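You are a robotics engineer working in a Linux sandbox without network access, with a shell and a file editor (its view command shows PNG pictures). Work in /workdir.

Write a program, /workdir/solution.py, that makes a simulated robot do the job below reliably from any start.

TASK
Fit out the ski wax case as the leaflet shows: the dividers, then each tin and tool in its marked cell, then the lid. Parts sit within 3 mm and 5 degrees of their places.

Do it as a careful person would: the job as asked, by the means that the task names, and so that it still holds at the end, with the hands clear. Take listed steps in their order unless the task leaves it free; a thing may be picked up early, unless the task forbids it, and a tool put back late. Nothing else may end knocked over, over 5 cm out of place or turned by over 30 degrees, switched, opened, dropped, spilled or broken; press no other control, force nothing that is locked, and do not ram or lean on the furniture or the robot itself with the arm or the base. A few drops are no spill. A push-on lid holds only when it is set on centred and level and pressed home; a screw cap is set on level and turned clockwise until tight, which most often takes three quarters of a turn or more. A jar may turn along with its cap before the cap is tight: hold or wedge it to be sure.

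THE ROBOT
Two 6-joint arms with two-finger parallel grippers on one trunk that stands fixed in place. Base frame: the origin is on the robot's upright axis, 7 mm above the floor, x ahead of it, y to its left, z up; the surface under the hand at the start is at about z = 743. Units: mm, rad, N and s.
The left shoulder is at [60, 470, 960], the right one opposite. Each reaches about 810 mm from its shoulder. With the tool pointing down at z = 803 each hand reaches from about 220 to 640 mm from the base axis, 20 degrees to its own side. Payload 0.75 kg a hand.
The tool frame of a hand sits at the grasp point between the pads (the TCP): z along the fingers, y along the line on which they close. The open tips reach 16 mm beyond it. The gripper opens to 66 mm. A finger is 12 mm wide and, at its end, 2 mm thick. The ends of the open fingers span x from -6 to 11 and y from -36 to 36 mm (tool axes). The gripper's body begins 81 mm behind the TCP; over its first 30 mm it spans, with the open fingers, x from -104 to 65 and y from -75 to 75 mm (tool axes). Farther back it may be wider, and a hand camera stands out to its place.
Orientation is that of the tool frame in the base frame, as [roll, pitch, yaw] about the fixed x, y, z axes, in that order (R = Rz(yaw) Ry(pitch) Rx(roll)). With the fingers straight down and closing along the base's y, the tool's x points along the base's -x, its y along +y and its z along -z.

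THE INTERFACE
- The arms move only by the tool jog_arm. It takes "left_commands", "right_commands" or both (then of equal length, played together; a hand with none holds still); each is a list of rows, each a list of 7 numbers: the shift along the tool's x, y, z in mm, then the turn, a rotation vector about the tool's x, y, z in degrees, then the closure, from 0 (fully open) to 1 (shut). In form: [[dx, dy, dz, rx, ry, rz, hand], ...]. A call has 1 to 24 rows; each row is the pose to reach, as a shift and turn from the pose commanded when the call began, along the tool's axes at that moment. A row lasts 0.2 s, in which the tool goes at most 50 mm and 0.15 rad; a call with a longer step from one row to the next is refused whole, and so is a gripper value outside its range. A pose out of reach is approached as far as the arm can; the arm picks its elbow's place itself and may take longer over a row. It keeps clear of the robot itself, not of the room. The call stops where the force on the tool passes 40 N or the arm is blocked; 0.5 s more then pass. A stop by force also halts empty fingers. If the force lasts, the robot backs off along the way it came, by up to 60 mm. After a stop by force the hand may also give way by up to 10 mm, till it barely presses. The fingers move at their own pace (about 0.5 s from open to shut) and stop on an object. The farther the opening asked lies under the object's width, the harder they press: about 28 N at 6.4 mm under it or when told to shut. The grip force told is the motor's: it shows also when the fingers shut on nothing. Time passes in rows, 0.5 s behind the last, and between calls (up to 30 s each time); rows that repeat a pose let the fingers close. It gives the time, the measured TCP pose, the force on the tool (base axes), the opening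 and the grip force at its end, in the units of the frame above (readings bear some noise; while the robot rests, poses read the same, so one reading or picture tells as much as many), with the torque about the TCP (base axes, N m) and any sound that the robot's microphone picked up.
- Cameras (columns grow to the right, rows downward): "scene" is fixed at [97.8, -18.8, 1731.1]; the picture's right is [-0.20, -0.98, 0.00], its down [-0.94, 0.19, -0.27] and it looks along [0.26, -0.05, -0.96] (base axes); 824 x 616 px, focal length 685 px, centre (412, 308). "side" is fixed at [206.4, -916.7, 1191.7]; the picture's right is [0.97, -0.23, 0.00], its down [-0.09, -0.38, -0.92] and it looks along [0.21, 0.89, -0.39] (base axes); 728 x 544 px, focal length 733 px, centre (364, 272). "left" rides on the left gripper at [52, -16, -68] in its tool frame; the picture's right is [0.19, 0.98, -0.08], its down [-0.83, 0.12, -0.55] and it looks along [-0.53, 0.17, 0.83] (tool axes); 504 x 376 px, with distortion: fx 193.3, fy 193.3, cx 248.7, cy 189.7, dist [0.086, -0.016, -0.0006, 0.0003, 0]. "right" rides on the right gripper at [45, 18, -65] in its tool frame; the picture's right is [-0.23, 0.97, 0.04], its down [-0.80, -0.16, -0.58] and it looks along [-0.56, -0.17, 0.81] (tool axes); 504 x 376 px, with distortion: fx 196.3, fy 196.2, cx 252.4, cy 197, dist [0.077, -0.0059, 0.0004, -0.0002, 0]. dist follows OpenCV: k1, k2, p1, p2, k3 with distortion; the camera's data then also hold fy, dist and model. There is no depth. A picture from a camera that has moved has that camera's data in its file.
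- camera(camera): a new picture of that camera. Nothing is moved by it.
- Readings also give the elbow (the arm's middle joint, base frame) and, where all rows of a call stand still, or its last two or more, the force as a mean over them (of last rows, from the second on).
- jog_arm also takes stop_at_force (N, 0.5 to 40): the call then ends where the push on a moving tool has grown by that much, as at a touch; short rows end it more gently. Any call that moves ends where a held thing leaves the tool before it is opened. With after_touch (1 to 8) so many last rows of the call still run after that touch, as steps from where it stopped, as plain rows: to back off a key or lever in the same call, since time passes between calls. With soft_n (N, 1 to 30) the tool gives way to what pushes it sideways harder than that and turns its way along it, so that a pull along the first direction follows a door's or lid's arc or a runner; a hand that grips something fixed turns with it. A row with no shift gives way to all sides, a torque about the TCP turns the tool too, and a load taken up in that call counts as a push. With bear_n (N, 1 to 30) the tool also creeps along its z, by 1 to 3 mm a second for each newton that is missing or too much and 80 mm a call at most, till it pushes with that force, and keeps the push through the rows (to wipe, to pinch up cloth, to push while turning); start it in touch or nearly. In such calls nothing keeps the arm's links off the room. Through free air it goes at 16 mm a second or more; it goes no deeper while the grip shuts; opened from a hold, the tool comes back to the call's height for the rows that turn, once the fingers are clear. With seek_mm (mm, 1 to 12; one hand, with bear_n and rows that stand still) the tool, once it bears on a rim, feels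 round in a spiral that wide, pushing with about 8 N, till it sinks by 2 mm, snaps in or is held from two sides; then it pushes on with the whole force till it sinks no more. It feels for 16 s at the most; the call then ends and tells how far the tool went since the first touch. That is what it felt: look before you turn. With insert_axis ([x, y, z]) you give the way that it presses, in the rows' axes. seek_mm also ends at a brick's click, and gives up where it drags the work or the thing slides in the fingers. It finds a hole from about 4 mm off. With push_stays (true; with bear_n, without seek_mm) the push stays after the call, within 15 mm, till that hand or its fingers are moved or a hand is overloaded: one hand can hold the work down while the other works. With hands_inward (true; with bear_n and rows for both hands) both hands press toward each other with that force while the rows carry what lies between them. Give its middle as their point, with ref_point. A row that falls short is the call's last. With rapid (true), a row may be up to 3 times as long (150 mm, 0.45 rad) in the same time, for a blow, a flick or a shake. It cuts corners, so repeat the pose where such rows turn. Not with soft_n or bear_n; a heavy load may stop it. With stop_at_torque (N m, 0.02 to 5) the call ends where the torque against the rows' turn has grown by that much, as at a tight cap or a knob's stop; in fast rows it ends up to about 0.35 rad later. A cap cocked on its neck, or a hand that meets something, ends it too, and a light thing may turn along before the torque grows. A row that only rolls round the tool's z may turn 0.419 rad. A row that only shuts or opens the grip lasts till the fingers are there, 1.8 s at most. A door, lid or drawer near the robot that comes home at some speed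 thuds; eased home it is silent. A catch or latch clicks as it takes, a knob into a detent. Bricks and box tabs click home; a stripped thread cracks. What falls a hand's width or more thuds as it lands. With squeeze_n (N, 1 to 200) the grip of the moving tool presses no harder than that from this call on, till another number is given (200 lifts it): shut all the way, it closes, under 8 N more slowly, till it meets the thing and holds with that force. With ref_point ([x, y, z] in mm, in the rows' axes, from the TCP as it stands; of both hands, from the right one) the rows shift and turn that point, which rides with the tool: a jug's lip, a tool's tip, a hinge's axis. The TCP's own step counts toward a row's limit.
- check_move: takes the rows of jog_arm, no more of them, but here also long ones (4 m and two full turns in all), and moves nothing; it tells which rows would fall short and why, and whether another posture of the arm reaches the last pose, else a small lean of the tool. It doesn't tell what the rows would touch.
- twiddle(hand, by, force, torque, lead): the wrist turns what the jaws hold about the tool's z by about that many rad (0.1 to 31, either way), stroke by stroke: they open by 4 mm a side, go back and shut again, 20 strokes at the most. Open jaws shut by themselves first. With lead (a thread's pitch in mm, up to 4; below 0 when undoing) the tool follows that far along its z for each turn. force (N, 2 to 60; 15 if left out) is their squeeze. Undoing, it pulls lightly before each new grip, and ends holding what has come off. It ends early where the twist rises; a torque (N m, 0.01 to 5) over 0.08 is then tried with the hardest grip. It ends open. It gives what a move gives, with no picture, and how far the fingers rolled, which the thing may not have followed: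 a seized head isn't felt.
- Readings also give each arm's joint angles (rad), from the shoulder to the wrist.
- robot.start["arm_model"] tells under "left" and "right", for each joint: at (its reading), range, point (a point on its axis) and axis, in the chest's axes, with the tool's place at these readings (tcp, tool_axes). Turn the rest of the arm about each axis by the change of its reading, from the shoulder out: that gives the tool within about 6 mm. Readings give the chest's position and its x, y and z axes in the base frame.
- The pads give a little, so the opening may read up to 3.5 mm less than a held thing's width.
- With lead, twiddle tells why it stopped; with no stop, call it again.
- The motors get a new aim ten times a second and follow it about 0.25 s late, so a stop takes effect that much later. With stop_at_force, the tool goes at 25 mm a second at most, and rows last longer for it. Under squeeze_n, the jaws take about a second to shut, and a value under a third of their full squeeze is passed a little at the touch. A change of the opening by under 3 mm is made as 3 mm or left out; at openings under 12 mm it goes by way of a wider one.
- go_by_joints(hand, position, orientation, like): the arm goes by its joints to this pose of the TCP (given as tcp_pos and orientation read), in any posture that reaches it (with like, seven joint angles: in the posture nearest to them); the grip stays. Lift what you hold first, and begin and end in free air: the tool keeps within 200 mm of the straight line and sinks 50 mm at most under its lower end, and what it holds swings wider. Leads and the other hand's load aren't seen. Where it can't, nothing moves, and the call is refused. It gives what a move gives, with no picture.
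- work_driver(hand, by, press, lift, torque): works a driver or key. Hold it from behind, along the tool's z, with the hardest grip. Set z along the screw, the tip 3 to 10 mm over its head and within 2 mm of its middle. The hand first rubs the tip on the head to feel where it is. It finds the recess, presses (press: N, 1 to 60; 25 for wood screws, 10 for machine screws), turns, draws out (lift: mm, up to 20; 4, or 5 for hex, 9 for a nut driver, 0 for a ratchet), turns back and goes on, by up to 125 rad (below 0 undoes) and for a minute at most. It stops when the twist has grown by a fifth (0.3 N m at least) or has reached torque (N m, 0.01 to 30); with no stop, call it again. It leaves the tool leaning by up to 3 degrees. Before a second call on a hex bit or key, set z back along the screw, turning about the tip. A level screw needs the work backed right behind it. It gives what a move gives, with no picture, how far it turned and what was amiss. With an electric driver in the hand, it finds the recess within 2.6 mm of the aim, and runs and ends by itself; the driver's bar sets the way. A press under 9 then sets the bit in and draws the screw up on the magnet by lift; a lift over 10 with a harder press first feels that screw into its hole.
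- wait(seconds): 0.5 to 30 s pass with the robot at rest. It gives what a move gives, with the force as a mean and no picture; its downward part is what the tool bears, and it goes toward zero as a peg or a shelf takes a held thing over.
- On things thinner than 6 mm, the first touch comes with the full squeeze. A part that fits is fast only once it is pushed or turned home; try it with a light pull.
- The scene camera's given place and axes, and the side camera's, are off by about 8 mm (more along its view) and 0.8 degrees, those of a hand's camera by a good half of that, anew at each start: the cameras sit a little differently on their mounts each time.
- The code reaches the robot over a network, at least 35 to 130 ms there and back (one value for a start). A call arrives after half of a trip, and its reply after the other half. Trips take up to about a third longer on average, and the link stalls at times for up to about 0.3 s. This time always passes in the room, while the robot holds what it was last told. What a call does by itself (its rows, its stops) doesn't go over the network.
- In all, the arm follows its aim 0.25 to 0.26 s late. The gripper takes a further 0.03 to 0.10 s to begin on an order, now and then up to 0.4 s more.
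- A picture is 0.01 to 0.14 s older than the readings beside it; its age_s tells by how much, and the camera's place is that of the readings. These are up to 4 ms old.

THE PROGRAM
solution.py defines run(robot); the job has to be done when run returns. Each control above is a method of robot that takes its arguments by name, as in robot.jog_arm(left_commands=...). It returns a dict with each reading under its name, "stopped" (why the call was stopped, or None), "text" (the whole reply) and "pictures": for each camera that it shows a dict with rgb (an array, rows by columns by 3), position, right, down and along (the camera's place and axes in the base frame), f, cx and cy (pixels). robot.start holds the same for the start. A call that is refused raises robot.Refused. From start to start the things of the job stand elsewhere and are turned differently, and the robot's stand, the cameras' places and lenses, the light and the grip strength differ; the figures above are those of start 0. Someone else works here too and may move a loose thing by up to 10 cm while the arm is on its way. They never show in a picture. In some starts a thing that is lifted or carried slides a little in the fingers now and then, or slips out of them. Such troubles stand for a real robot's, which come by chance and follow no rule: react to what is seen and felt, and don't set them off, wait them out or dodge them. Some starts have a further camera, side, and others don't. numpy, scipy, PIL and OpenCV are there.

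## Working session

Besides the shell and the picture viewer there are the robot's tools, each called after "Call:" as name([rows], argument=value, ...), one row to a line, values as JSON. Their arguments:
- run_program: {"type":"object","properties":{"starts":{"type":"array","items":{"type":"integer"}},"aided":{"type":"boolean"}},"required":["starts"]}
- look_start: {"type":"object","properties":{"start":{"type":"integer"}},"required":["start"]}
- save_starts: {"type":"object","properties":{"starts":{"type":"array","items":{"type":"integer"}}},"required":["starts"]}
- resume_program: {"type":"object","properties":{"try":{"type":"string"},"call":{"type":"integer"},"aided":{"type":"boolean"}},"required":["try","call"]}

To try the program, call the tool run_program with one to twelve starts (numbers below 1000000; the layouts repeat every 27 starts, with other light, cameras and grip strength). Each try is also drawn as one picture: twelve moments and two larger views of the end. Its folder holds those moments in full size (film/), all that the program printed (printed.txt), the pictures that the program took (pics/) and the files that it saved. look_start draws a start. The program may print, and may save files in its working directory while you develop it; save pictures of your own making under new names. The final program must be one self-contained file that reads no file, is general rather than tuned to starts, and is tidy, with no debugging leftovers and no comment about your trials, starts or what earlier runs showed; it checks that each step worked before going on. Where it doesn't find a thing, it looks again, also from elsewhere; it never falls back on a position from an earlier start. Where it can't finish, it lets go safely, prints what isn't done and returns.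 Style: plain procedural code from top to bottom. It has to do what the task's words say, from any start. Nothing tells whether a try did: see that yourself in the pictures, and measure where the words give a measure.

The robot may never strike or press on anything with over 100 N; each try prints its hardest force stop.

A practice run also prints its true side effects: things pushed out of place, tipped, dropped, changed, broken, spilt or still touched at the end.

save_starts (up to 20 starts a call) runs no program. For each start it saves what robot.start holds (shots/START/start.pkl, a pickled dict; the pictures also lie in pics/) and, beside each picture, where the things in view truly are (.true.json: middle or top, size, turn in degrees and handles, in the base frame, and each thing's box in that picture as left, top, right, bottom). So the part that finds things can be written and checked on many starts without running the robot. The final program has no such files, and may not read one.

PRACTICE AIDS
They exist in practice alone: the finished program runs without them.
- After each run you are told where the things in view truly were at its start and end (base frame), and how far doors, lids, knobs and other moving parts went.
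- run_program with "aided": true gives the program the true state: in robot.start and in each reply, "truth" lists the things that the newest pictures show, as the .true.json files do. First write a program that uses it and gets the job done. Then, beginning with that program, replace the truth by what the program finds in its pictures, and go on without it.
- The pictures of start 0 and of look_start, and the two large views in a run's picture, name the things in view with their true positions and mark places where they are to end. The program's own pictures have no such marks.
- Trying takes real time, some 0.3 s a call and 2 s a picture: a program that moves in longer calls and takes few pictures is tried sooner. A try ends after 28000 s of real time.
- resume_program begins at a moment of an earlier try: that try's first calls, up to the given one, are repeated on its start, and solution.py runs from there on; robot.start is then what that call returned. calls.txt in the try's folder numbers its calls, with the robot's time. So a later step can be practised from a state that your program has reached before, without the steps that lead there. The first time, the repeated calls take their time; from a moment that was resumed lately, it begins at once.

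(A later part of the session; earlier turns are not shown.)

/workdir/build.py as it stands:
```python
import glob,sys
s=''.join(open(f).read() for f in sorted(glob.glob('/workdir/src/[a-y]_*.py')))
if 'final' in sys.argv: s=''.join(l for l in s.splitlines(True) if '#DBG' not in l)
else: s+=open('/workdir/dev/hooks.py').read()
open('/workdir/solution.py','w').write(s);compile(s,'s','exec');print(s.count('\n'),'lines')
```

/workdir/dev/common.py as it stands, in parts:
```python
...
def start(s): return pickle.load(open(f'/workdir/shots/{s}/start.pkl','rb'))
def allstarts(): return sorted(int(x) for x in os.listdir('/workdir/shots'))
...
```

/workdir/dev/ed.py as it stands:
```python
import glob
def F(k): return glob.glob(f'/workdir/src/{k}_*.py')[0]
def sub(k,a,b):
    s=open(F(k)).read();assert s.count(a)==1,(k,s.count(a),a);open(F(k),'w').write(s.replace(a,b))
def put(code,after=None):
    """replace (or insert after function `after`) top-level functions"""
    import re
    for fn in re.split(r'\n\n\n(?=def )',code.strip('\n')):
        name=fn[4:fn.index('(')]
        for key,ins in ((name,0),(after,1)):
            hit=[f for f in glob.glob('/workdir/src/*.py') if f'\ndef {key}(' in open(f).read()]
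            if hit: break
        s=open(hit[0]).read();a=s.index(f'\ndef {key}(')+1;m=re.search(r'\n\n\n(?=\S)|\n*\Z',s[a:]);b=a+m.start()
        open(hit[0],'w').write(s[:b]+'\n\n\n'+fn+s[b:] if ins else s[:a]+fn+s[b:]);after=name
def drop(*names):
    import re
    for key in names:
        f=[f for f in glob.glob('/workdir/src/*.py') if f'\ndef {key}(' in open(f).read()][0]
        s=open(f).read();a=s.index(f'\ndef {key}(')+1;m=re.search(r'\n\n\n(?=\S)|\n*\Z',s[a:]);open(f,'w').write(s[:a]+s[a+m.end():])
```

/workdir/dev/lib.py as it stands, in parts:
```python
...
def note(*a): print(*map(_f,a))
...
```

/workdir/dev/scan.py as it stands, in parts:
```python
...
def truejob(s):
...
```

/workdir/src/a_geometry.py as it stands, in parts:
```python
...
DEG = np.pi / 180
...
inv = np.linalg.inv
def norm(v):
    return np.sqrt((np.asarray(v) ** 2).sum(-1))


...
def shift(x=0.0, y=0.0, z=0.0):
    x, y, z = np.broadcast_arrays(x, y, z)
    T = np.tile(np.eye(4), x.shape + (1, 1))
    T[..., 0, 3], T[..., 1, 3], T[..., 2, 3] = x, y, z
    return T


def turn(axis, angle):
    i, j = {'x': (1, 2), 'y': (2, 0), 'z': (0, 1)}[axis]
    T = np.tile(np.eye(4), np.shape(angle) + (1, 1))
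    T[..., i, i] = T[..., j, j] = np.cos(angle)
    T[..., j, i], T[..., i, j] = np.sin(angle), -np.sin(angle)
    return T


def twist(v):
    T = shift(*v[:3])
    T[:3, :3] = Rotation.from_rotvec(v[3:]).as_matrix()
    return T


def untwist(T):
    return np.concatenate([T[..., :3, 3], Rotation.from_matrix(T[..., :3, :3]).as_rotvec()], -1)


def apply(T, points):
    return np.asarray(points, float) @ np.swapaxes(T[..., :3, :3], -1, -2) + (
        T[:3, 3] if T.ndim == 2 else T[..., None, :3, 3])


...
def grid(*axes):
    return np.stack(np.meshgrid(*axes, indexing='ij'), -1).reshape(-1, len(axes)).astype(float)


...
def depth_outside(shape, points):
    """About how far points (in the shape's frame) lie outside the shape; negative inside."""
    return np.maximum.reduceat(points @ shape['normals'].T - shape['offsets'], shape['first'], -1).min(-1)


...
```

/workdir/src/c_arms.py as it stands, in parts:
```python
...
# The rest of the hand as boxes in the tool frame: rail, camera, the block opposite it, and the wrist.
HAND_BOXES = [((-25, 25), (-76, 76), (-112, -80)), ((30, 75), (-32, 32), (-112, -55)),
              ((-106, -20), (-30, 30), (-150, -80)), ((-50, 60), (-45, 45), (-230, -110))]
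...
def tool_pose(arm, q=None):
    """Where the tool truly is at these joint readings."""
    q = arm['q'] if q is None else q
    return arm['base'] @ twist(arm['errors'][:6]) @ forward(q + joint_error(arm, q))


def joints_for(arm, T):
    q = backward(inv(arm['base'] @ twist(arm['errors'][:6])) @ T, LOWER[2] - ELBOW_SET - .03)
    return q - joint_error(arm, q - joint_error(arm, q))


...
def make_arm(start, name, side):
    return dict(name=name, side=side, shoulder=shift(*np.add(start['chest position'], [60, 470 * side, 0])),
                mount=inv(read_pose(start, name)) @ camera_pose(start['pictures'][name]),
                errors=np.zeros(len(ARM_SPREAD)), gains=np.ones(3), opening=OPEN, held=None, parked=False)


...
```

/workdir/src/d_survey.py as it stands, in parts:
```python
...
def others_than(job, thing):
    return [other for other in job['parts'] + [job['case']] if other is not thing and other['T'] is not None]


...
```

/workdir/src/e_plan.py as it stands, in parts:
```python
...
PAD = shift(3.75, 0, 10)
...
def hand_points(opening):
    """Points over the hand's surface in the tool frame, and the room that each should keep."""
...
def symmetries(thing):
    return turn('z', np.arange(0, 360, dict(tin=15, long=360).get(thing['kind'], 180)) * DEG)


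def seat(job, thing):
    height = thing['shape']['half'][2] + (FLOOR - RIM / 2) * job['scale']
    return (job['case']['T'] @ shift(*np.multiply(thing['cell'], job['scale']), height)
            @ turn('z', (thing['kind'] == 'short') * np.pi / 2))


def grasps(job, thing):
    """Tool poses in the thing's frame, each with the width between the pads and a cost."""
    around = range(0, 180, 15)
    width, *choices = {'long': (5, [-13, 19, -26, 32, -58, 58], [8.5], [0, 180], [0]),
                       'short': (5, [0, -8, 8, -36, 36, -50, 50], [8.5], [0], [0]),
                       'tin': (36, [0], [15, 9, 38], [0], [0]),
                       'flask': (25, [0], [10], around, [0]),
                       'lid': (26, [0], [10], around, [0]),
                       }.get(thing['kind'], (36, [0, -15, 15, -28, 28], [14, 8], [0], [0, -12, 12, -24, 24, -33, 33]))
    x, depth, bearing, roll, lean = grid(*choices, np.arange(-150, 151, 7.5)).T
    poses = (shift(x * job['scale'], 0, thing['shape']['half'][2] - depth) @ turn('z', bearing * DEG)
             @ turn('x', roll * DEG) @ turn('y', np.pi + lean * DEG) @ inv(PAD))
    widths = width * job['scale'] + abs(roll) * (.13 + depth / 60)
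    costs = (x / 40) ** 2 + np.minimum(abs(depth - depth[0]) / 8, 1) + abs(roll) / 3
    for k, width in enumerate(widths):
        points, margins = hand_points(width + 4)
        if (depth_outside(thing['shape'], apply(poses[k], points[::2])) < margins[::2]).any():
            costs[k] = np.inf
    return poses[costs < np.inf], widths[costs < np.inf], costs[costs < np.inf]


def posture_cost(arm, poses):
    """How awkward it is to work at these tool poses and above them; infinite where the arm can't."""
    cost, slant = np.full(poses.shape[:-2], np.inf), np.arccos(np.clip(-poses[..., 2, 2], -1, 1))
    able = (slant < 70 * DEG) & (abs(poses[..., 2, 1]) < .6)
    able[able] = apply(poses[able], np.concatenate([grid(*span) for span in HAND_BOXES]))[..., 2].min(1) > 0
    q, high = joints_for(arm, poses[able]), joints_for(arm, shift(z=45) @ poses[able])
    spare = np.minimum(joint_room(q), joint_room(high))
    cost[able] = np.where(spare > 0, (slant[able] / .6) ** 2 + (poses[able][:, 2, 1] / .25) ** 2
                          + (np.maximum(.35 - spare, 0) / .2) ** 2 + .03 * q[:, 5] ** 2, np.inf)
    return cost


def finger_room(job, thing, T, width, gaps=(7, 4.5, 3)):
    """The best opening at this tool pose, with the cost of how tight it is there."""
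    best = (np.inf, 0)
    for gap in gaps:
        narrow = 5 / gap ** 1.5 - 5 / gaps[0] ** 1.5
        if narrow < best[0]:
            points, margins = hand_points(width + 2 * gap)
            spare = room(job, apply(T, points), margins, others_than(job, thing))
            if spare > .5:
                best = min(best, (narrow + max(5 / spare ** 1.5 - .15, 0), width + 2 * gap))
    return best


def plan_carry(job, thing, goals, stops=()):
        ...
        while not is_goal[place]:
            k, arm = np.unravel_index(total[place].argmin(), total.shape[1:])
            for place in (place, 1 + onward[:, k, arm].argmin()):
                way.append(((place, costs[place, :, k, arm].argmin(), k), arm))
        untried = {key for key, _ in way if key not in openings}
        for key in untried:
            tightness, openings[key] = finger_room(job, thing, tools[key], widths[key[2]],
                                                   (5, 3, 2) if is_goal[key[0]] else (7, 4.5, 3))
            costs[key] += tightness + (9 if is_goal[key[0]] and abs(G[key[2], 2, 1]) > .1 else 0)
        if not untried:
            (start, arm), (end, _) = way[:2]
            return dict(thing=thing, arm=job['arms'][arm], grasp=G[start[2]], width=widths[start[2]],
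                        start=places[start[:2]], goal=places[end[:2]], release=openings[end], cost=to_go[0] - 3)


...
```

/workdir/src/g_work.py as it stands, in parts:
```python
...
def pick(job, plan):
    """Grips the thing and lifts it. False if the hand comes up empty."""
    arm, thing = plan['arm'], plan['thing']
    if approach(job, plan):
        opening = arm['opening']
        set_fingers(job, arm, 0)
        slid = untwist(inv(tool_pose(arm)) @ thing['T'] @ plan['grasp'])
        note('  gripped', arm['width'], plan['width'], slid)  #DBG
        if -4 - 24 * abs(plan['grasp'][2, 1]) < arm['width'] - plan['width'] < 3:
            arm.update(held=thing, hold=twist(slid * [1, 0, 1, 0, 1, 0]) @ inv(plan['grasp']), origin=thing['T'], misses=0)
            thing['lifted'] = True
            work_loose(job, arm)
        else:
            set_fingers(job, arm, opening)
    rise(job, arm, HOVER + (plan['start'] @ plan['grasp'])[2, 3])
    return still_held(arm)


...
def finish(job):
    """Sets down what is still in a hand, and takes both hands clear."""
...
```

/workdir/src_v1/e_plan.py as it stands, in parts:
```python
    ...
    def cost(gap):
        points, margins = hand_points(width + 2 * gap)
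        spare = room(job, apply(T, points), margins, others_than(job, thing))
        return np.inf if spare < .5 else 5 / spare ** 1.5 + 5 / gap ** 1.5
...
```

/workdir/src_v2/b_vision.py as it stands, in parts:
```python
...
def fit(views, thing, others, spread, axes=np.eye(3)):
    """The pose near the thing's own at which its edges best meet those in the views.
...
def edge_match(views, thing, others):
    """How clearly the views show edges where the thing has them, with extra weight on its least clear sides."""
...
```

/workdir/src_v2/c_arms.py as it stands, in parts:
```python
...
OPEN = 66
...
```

View /workdir/v/a.png

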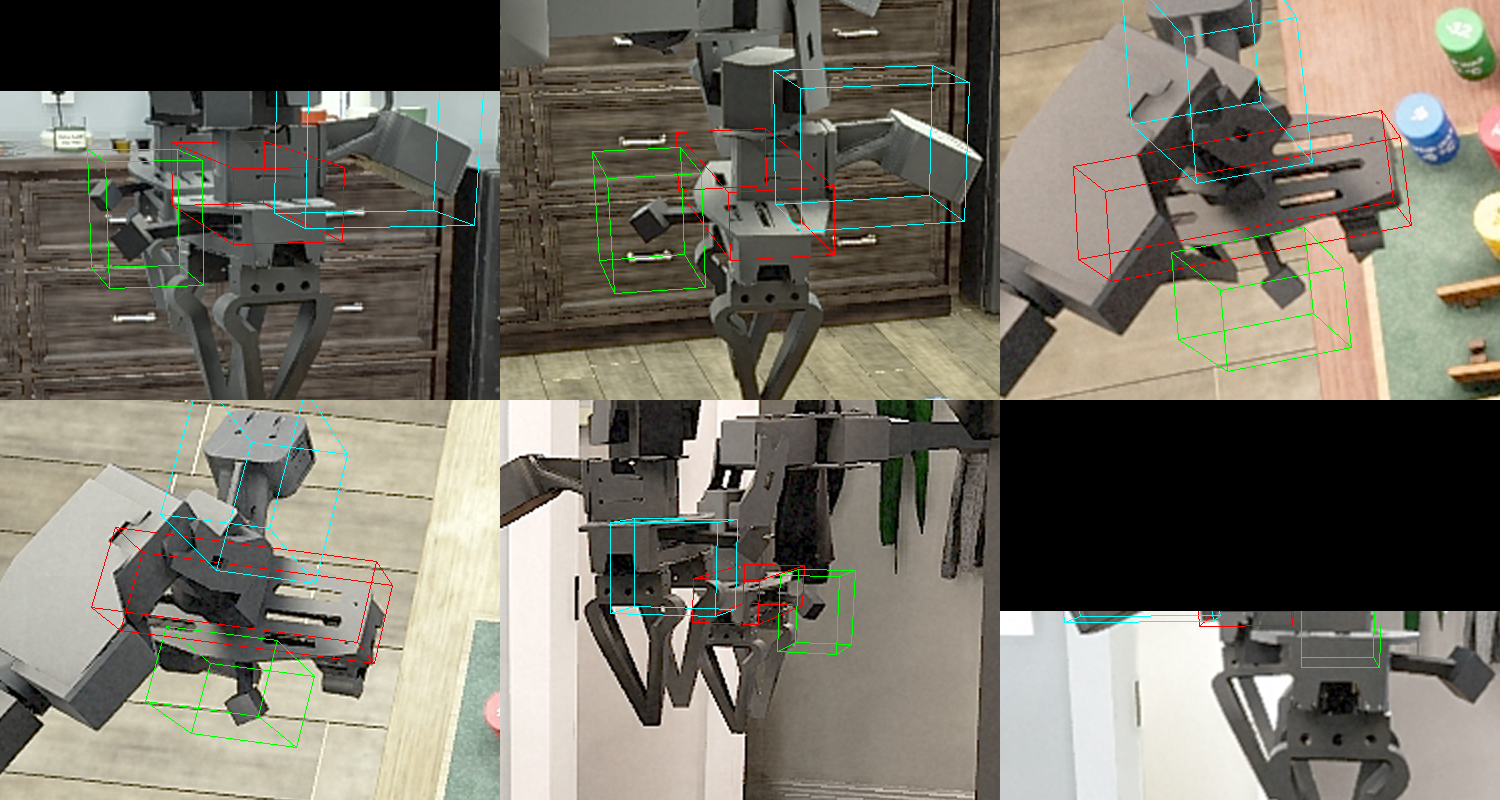

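```bash
cd /workdir/dev && cat > t.py <<'E'
from scan import *
M=np.array([make_arm(start(s),n,1)['mount'][:3,3] for s in allstarts() for n in('left','right')]);print(M.min(0),M.max(0),np.percentile(M,[10,90],axis=0))
job,d,z0=truejob(17);th=job['parts'][-3]
print(d['arm_model']['left'] if 0 else [j['range'] for j in d['arm_model']['left']['joints']] if 'joints' in d['arm_model']['left'] else d['arm_model']['left'].keys())
G,w,gc=grasps(job,th)
for k in range(11):
    t=job['parts'][k];t['T']=seat(job,t);t['seated']=True
tools=(th['T']@symmetries(th))[:,None]@G;arm=job['arms'][0];c=posture_cost(arm,tools)
for s,k in np.argwhere(c<np.inf):
    pts,m=hand_points(w[k]+6);P=apply(tools[s,k],pts)
    D=np.array([depth_outside(o['shape'],apply(inv(o['T']),P))-m for o in others_than(job,th)]);i,j=np.unravel_index(D.argmin(),D.shape)
    note(np.arcsin(G[k,2,1])/DEG,np.arccos(-G[k,2,2])/DEG,(G[k]@PAD)[:3,3],joints_for(arm,tools[s,k]).round(2).tolist(),D.min(),others_than(job,th)[i]['name'],pts[j])
E
python t.py
```

```text
[ 39.376 -20.1   -69.951] [ 58.021  21.137 -56.715] [[ 47.089 -17.787 -69.147]
 [ 56.398  17.998 -64.33 ]]
dict_keys(['at', 'range', 'point', 'axis', 'slides', 'tcp', 'tool_axes'])
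33.00 59.30 [-14.2 0.0 9.7] (-0.57 1.15 0.88 -1.27 0.34 2.14) -12.51 purple tin [-8.3 -76.0 -80.0]
33.00 53.63 [-14.2 0.0 9.7] (-0.61 1.14 0.84 -0.69 0.30 1.56) -14.03 white tin [25.0 -76.0 -96.0]
33.00 48.29 [-14.2 0.0 9.7] (-0.64 1.16 0.75 -0.16 0.39 1.02) -11.87 purple tin [8.3 -76.0 -80.0]
24.00 56.21 [-14.2 0.0 15.7] (-0.55 1.18 0.77 -1.01 0.48 1.75) -9.39 white tin [25.0 -76.0 -96.0]
24.00 49.76 [-14.2 0.0 15.7] (-0.58 1.18 0.69 -0.61 0.51 1.36) -0.84 white tin [25.0 -76.0 -80.0]
24.00 56.21 [-26.6 0.0 9.7] (-0.53 1.15 0.85 -1.11 0.47 1.87) -7.77 white tin [8.3 -76.0 -80.0]
24.00 49.76 [-26.6 0.0 9.7] (-0.57 1.14 0.80 -0.70 0.47 1.46) -9.92 white tin [25.0 -76.0 -80.0]
24.00 43.55 [-26.6 0.0 9.7] (-0.60 1.17 0.68 -0.33 0.57 1.10) -5.52 white tin [25.0 -76.0 -80.0]
33.00 59.30 [-26.6 0.0 9.7] (-0.56 1.11 0.97 -1.39 0.34 2.27) -18.35 white tin [8.3 -76.0 -96.0]
33.00 53.63 [-26.6 0.0 9.7] (-0.59 1.10 0.93 -0.82 0.28 1.70) -16.02 white tin [25.0 -76.0 -96.0]
33.00 48.29 [-26.6 0.0 9.7] (-0.63 1.11 0.85 -0.21 0.34 1.08) -9.74 white tin [25.0 -76.0 -96.0]
33.00 43.42 [-26.6 0.0 9.7] (-0.67 1.15 0.72 0.11 0.51 0.76) -5.97 purple tin [8.3 -76.0 -80.0]
24.00 62.82 [-26.6 0.0 15.7] (-0.50 1.16 0.88 -1.42 0.54 2.18) -8.14 white tin [8.3 -76.0 -96.0]
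24.00 56.21 [-26.6 0.0 15.7] (-0.53 1.14 0.86 -1.10 0.47 1.86) -7.28 white tin [25.0 -76.0 -80.0]
24.00 49.76 [-26.6 0.0 15.7] (-0.57 1.13 0.80 -0.69 0.48 1.45) -8.52 white tin [25.0 -76.0 -80.0]
24.00 43.55 [-26.6 0.0 15.7] (-0.60 1.16 0.68 -0.33 0.58 1.09) 0.48 white tin [25.0 -76.0 -80.0]
-33.00 48.29 [14.2 0.0 9.7] (-0.63 1.15 0.78 -0.19 0.37 -2.08) -12.16 purple tin [-8.3 76.0 -80.0]
-33.00 53.63 [14.2 0.0 9.7] (-0.60 1.14 0.86 -0.75 0.30 -1.53) -15.57 white tin [-25.0 76.0 -96.0]
-24.00 49.76 [14.2 0.0 15.7] (-0.57 1.18 0.72 -0.64 0.50 -1.74) -3.80 white tin [-25.0 76.0 -80.0]
-24.00 43.55 [26.6 0.0 9.7] (-0.59 1.16 0.72 -0.35 0.55 -2.01) -9.70 white tin [-25.0 76.0 -80.0]
-24.00 49.76 [26.6 0.0 9.7] (-0.56 1.14 0.82 -0.73 0.46 -1.64) -9.40 white tin [-25.0 76.0 -80.0]
-33.00 43.42 [26.6 0.0 9.7] (-0.66 1.14 0.76 0.10 0.49 -2.37) -8.48 purple tin [-8.3 76.0 -80.0]
-33.00 48.29 [26.6 0.0 9.7] (-0.62 1.10 0.88 -0.25 0.33 -2.02) -13.57 white tin [-25.0 76.0 -96.0]
-33.00 53.63 [26.6 0.0 9.7] (-0.58 1.10 0.94 -0.88 0.27 -1.38) -13.72 white tin [-8.3 76.0 -96.0]
-24.00 43.55 [26.6 0.0 15.7] (-0.59 1.15 0.72 -0.35 0.56 -2.01) -3.70 white tin [-25.0 76.0 -80.0]
-24.00 49.76 [26.6 0.0 15.7] (-0.56 1.13 0.82 -0.72 0.47 -1.65) -9.40 white tin [-25.0 76.0 -80.0]
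```

```bash
cd /workdir/dev && cat > t.py <<'E'
from ed import *
put('''
def grasps(job, thing):
    """Tool poses in the thing's frame, each with the width between the pads and a cost.

    The hand may lean about the line of closing; to reach a far block, it may also stand askew to its faces."""
    around, square = grid(range(0, 180, 15), [0]), [(0, 0)]
    askew = np.r_[grid([0, -12, 12, -22, 22], [0]), grid([0], [-12, 12, -24, 24])]
    width, *choices, turns = {'long': (5, [-13, 19, -26, 32, -58, 58], [8.5], [(0, 0), (180, 0)]),
                              'short': (5, [0, -8, 8, -36, 36, -50, 50], [8.5], square),
                              'tin': (36, [0], [15, 9, 38], square),
                              'flask': (25, [0], [10], around),
                              'lid': (26, [0], [10], around),
                              }.get(thing['kind'], (36, [0, -15, 15, -27, 27], [14, 8], askew))
    x, depth, k, lean = grid(*choices, range(len(turns)), np.arange(-150, 151, 7.5)).T
    bearing, roll = np.array(turns)[k.astype(int)].T
    poses = (shift(x * job['scale'], 0, thing['shape']['half'][2] - depth) @ turn('z', bearing * DEG)
             @ turn('x', roll * DEG) @ turn('y', np.pi + lean * DEG) @ inv(PAD))
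    skew, widths = (abs(bearing) + abs(roll)) * (turns is askew), np.full(len(poses), np.inf)
    for extra in range(0, 20, 3):
        points, margins = hand_points(width * job['scale'] + extra + 2)
        tried = (widths == np.inf) & (skew >= extra)
        tried[tried] = (depth_outside(thing['shape'], apply(poses[tried], points[::2])) > margins[::2]).all(1)
        widths[tried] = width * job['scale'] + extra
    costs = (x / 40) ** 2 + np.minimum(abs(depth - depth[0]) / 8, 1) + skew / 3
    return poses[widths < OPEN], widths[widths < OPEN], costs[widths < OPEN]


def track_held(job, arm, views):
    """Measures how the thing lies between the pads, where it may have slid, swung, or been squeezed square."""
    thing, pad = arm['held'], tool_pose(arm) @ PAD
    others, spin = others_than(job, thing), .02 if thing['kind'] in ('flask', 'lid') else .004
    skew = np.cross(arm['hold'][:3, 1], Y) * np.sign(arm['hold'][1, 1]) * (thing['kind'] in ('cork', 'brush'))
    slack = norm(skew) / 2 * (norm(skew) > .05) + .06 * (thing['kind'] == 'lid')

    def trial(turning, spread):
        guess = dict(thing, T=pad @ twist([0, 0, 0, *turning]) @ inv(pad) @ thing['T'])
        spreads = [spread, .4 + 8 * slack, spread, .004 + slack / 3, spread / 50, spin + slack / 3]
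        guess['T'] = fit(views, guess, others, spreads, pad[:3, :3])
        return edge_match(views, guess, others) - .0025 * spread ** 2, guess['T']

    shares = (0, .5, 1) if norm(skew) > .05 else (0,)
    trials = [trial(share * skew, spread) for share in shares for spread in (.5, 4)]
    if max(value for value, _ in trials) < .55:
        trials += [trial(swing * Y + skew, 7) for swing in (-.6, -.3, 0, .3, .6)]
    value, T = max(trials, key=lambda entry: entry[0])
    note('  held', [t[0] for t in trials], untwist(inv(pad) @ T @ inv(thing['T']) @ pad) * [1, 1, 1, 57, 57, 57], arm['width'])  #DBG
    thing['T'], arm['hold'] = T, inv(tool_pose(arm)) @ T
''')
sub('e',"(9 if is_goal[key[0]] and abs(G[key[2], 2, 1]) > .1 else 0)","(9 if is_goal[key[0]] and grasp_costs[key[2]] > 3.5 else 0)")
sub('e',"        if narrow < best[0]:","        if narrow < best[0] and width + 2 * gap < OPEN:")
sub('g',"if -4 - 24 * abs(plan['grasp'][2, 1]) < arm['width'] - plan['width'] < 3:","if min(plan['width'], 33) - 4 < arm['width'] < plan['width'] + 3:")
sub('c',"((30, 75), (-32, 32), (-112, -55))","((30, 70), (-30, 30), (-90, -58))")
E
python t.py; time python scan.py 13 16 17 25 44 40 52 43
```

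```text
13 bru:l15@44*
16 bru:l8@44
17 bru:l20@59*
25 lon:l5@7* sho:l5@7* sho:l5@15* red:l6@22* cor:l20@45* bru:r13@19R*
44 bru:l20@59*
40 bru:l15@44*
52 lon:l5@7* sho:l5@7* sho:l5@15* red:l6@22* cor:l20@45* bru:r13@19R*
43 bru:l7@37
real	0m31.056s
user	0m51.803s
sys	0m3.846s
```

```bash
cd /workdir && python build.py && python -m pyflakes solution.py 2>/dev/null | head
```

```text
1627 lines
```

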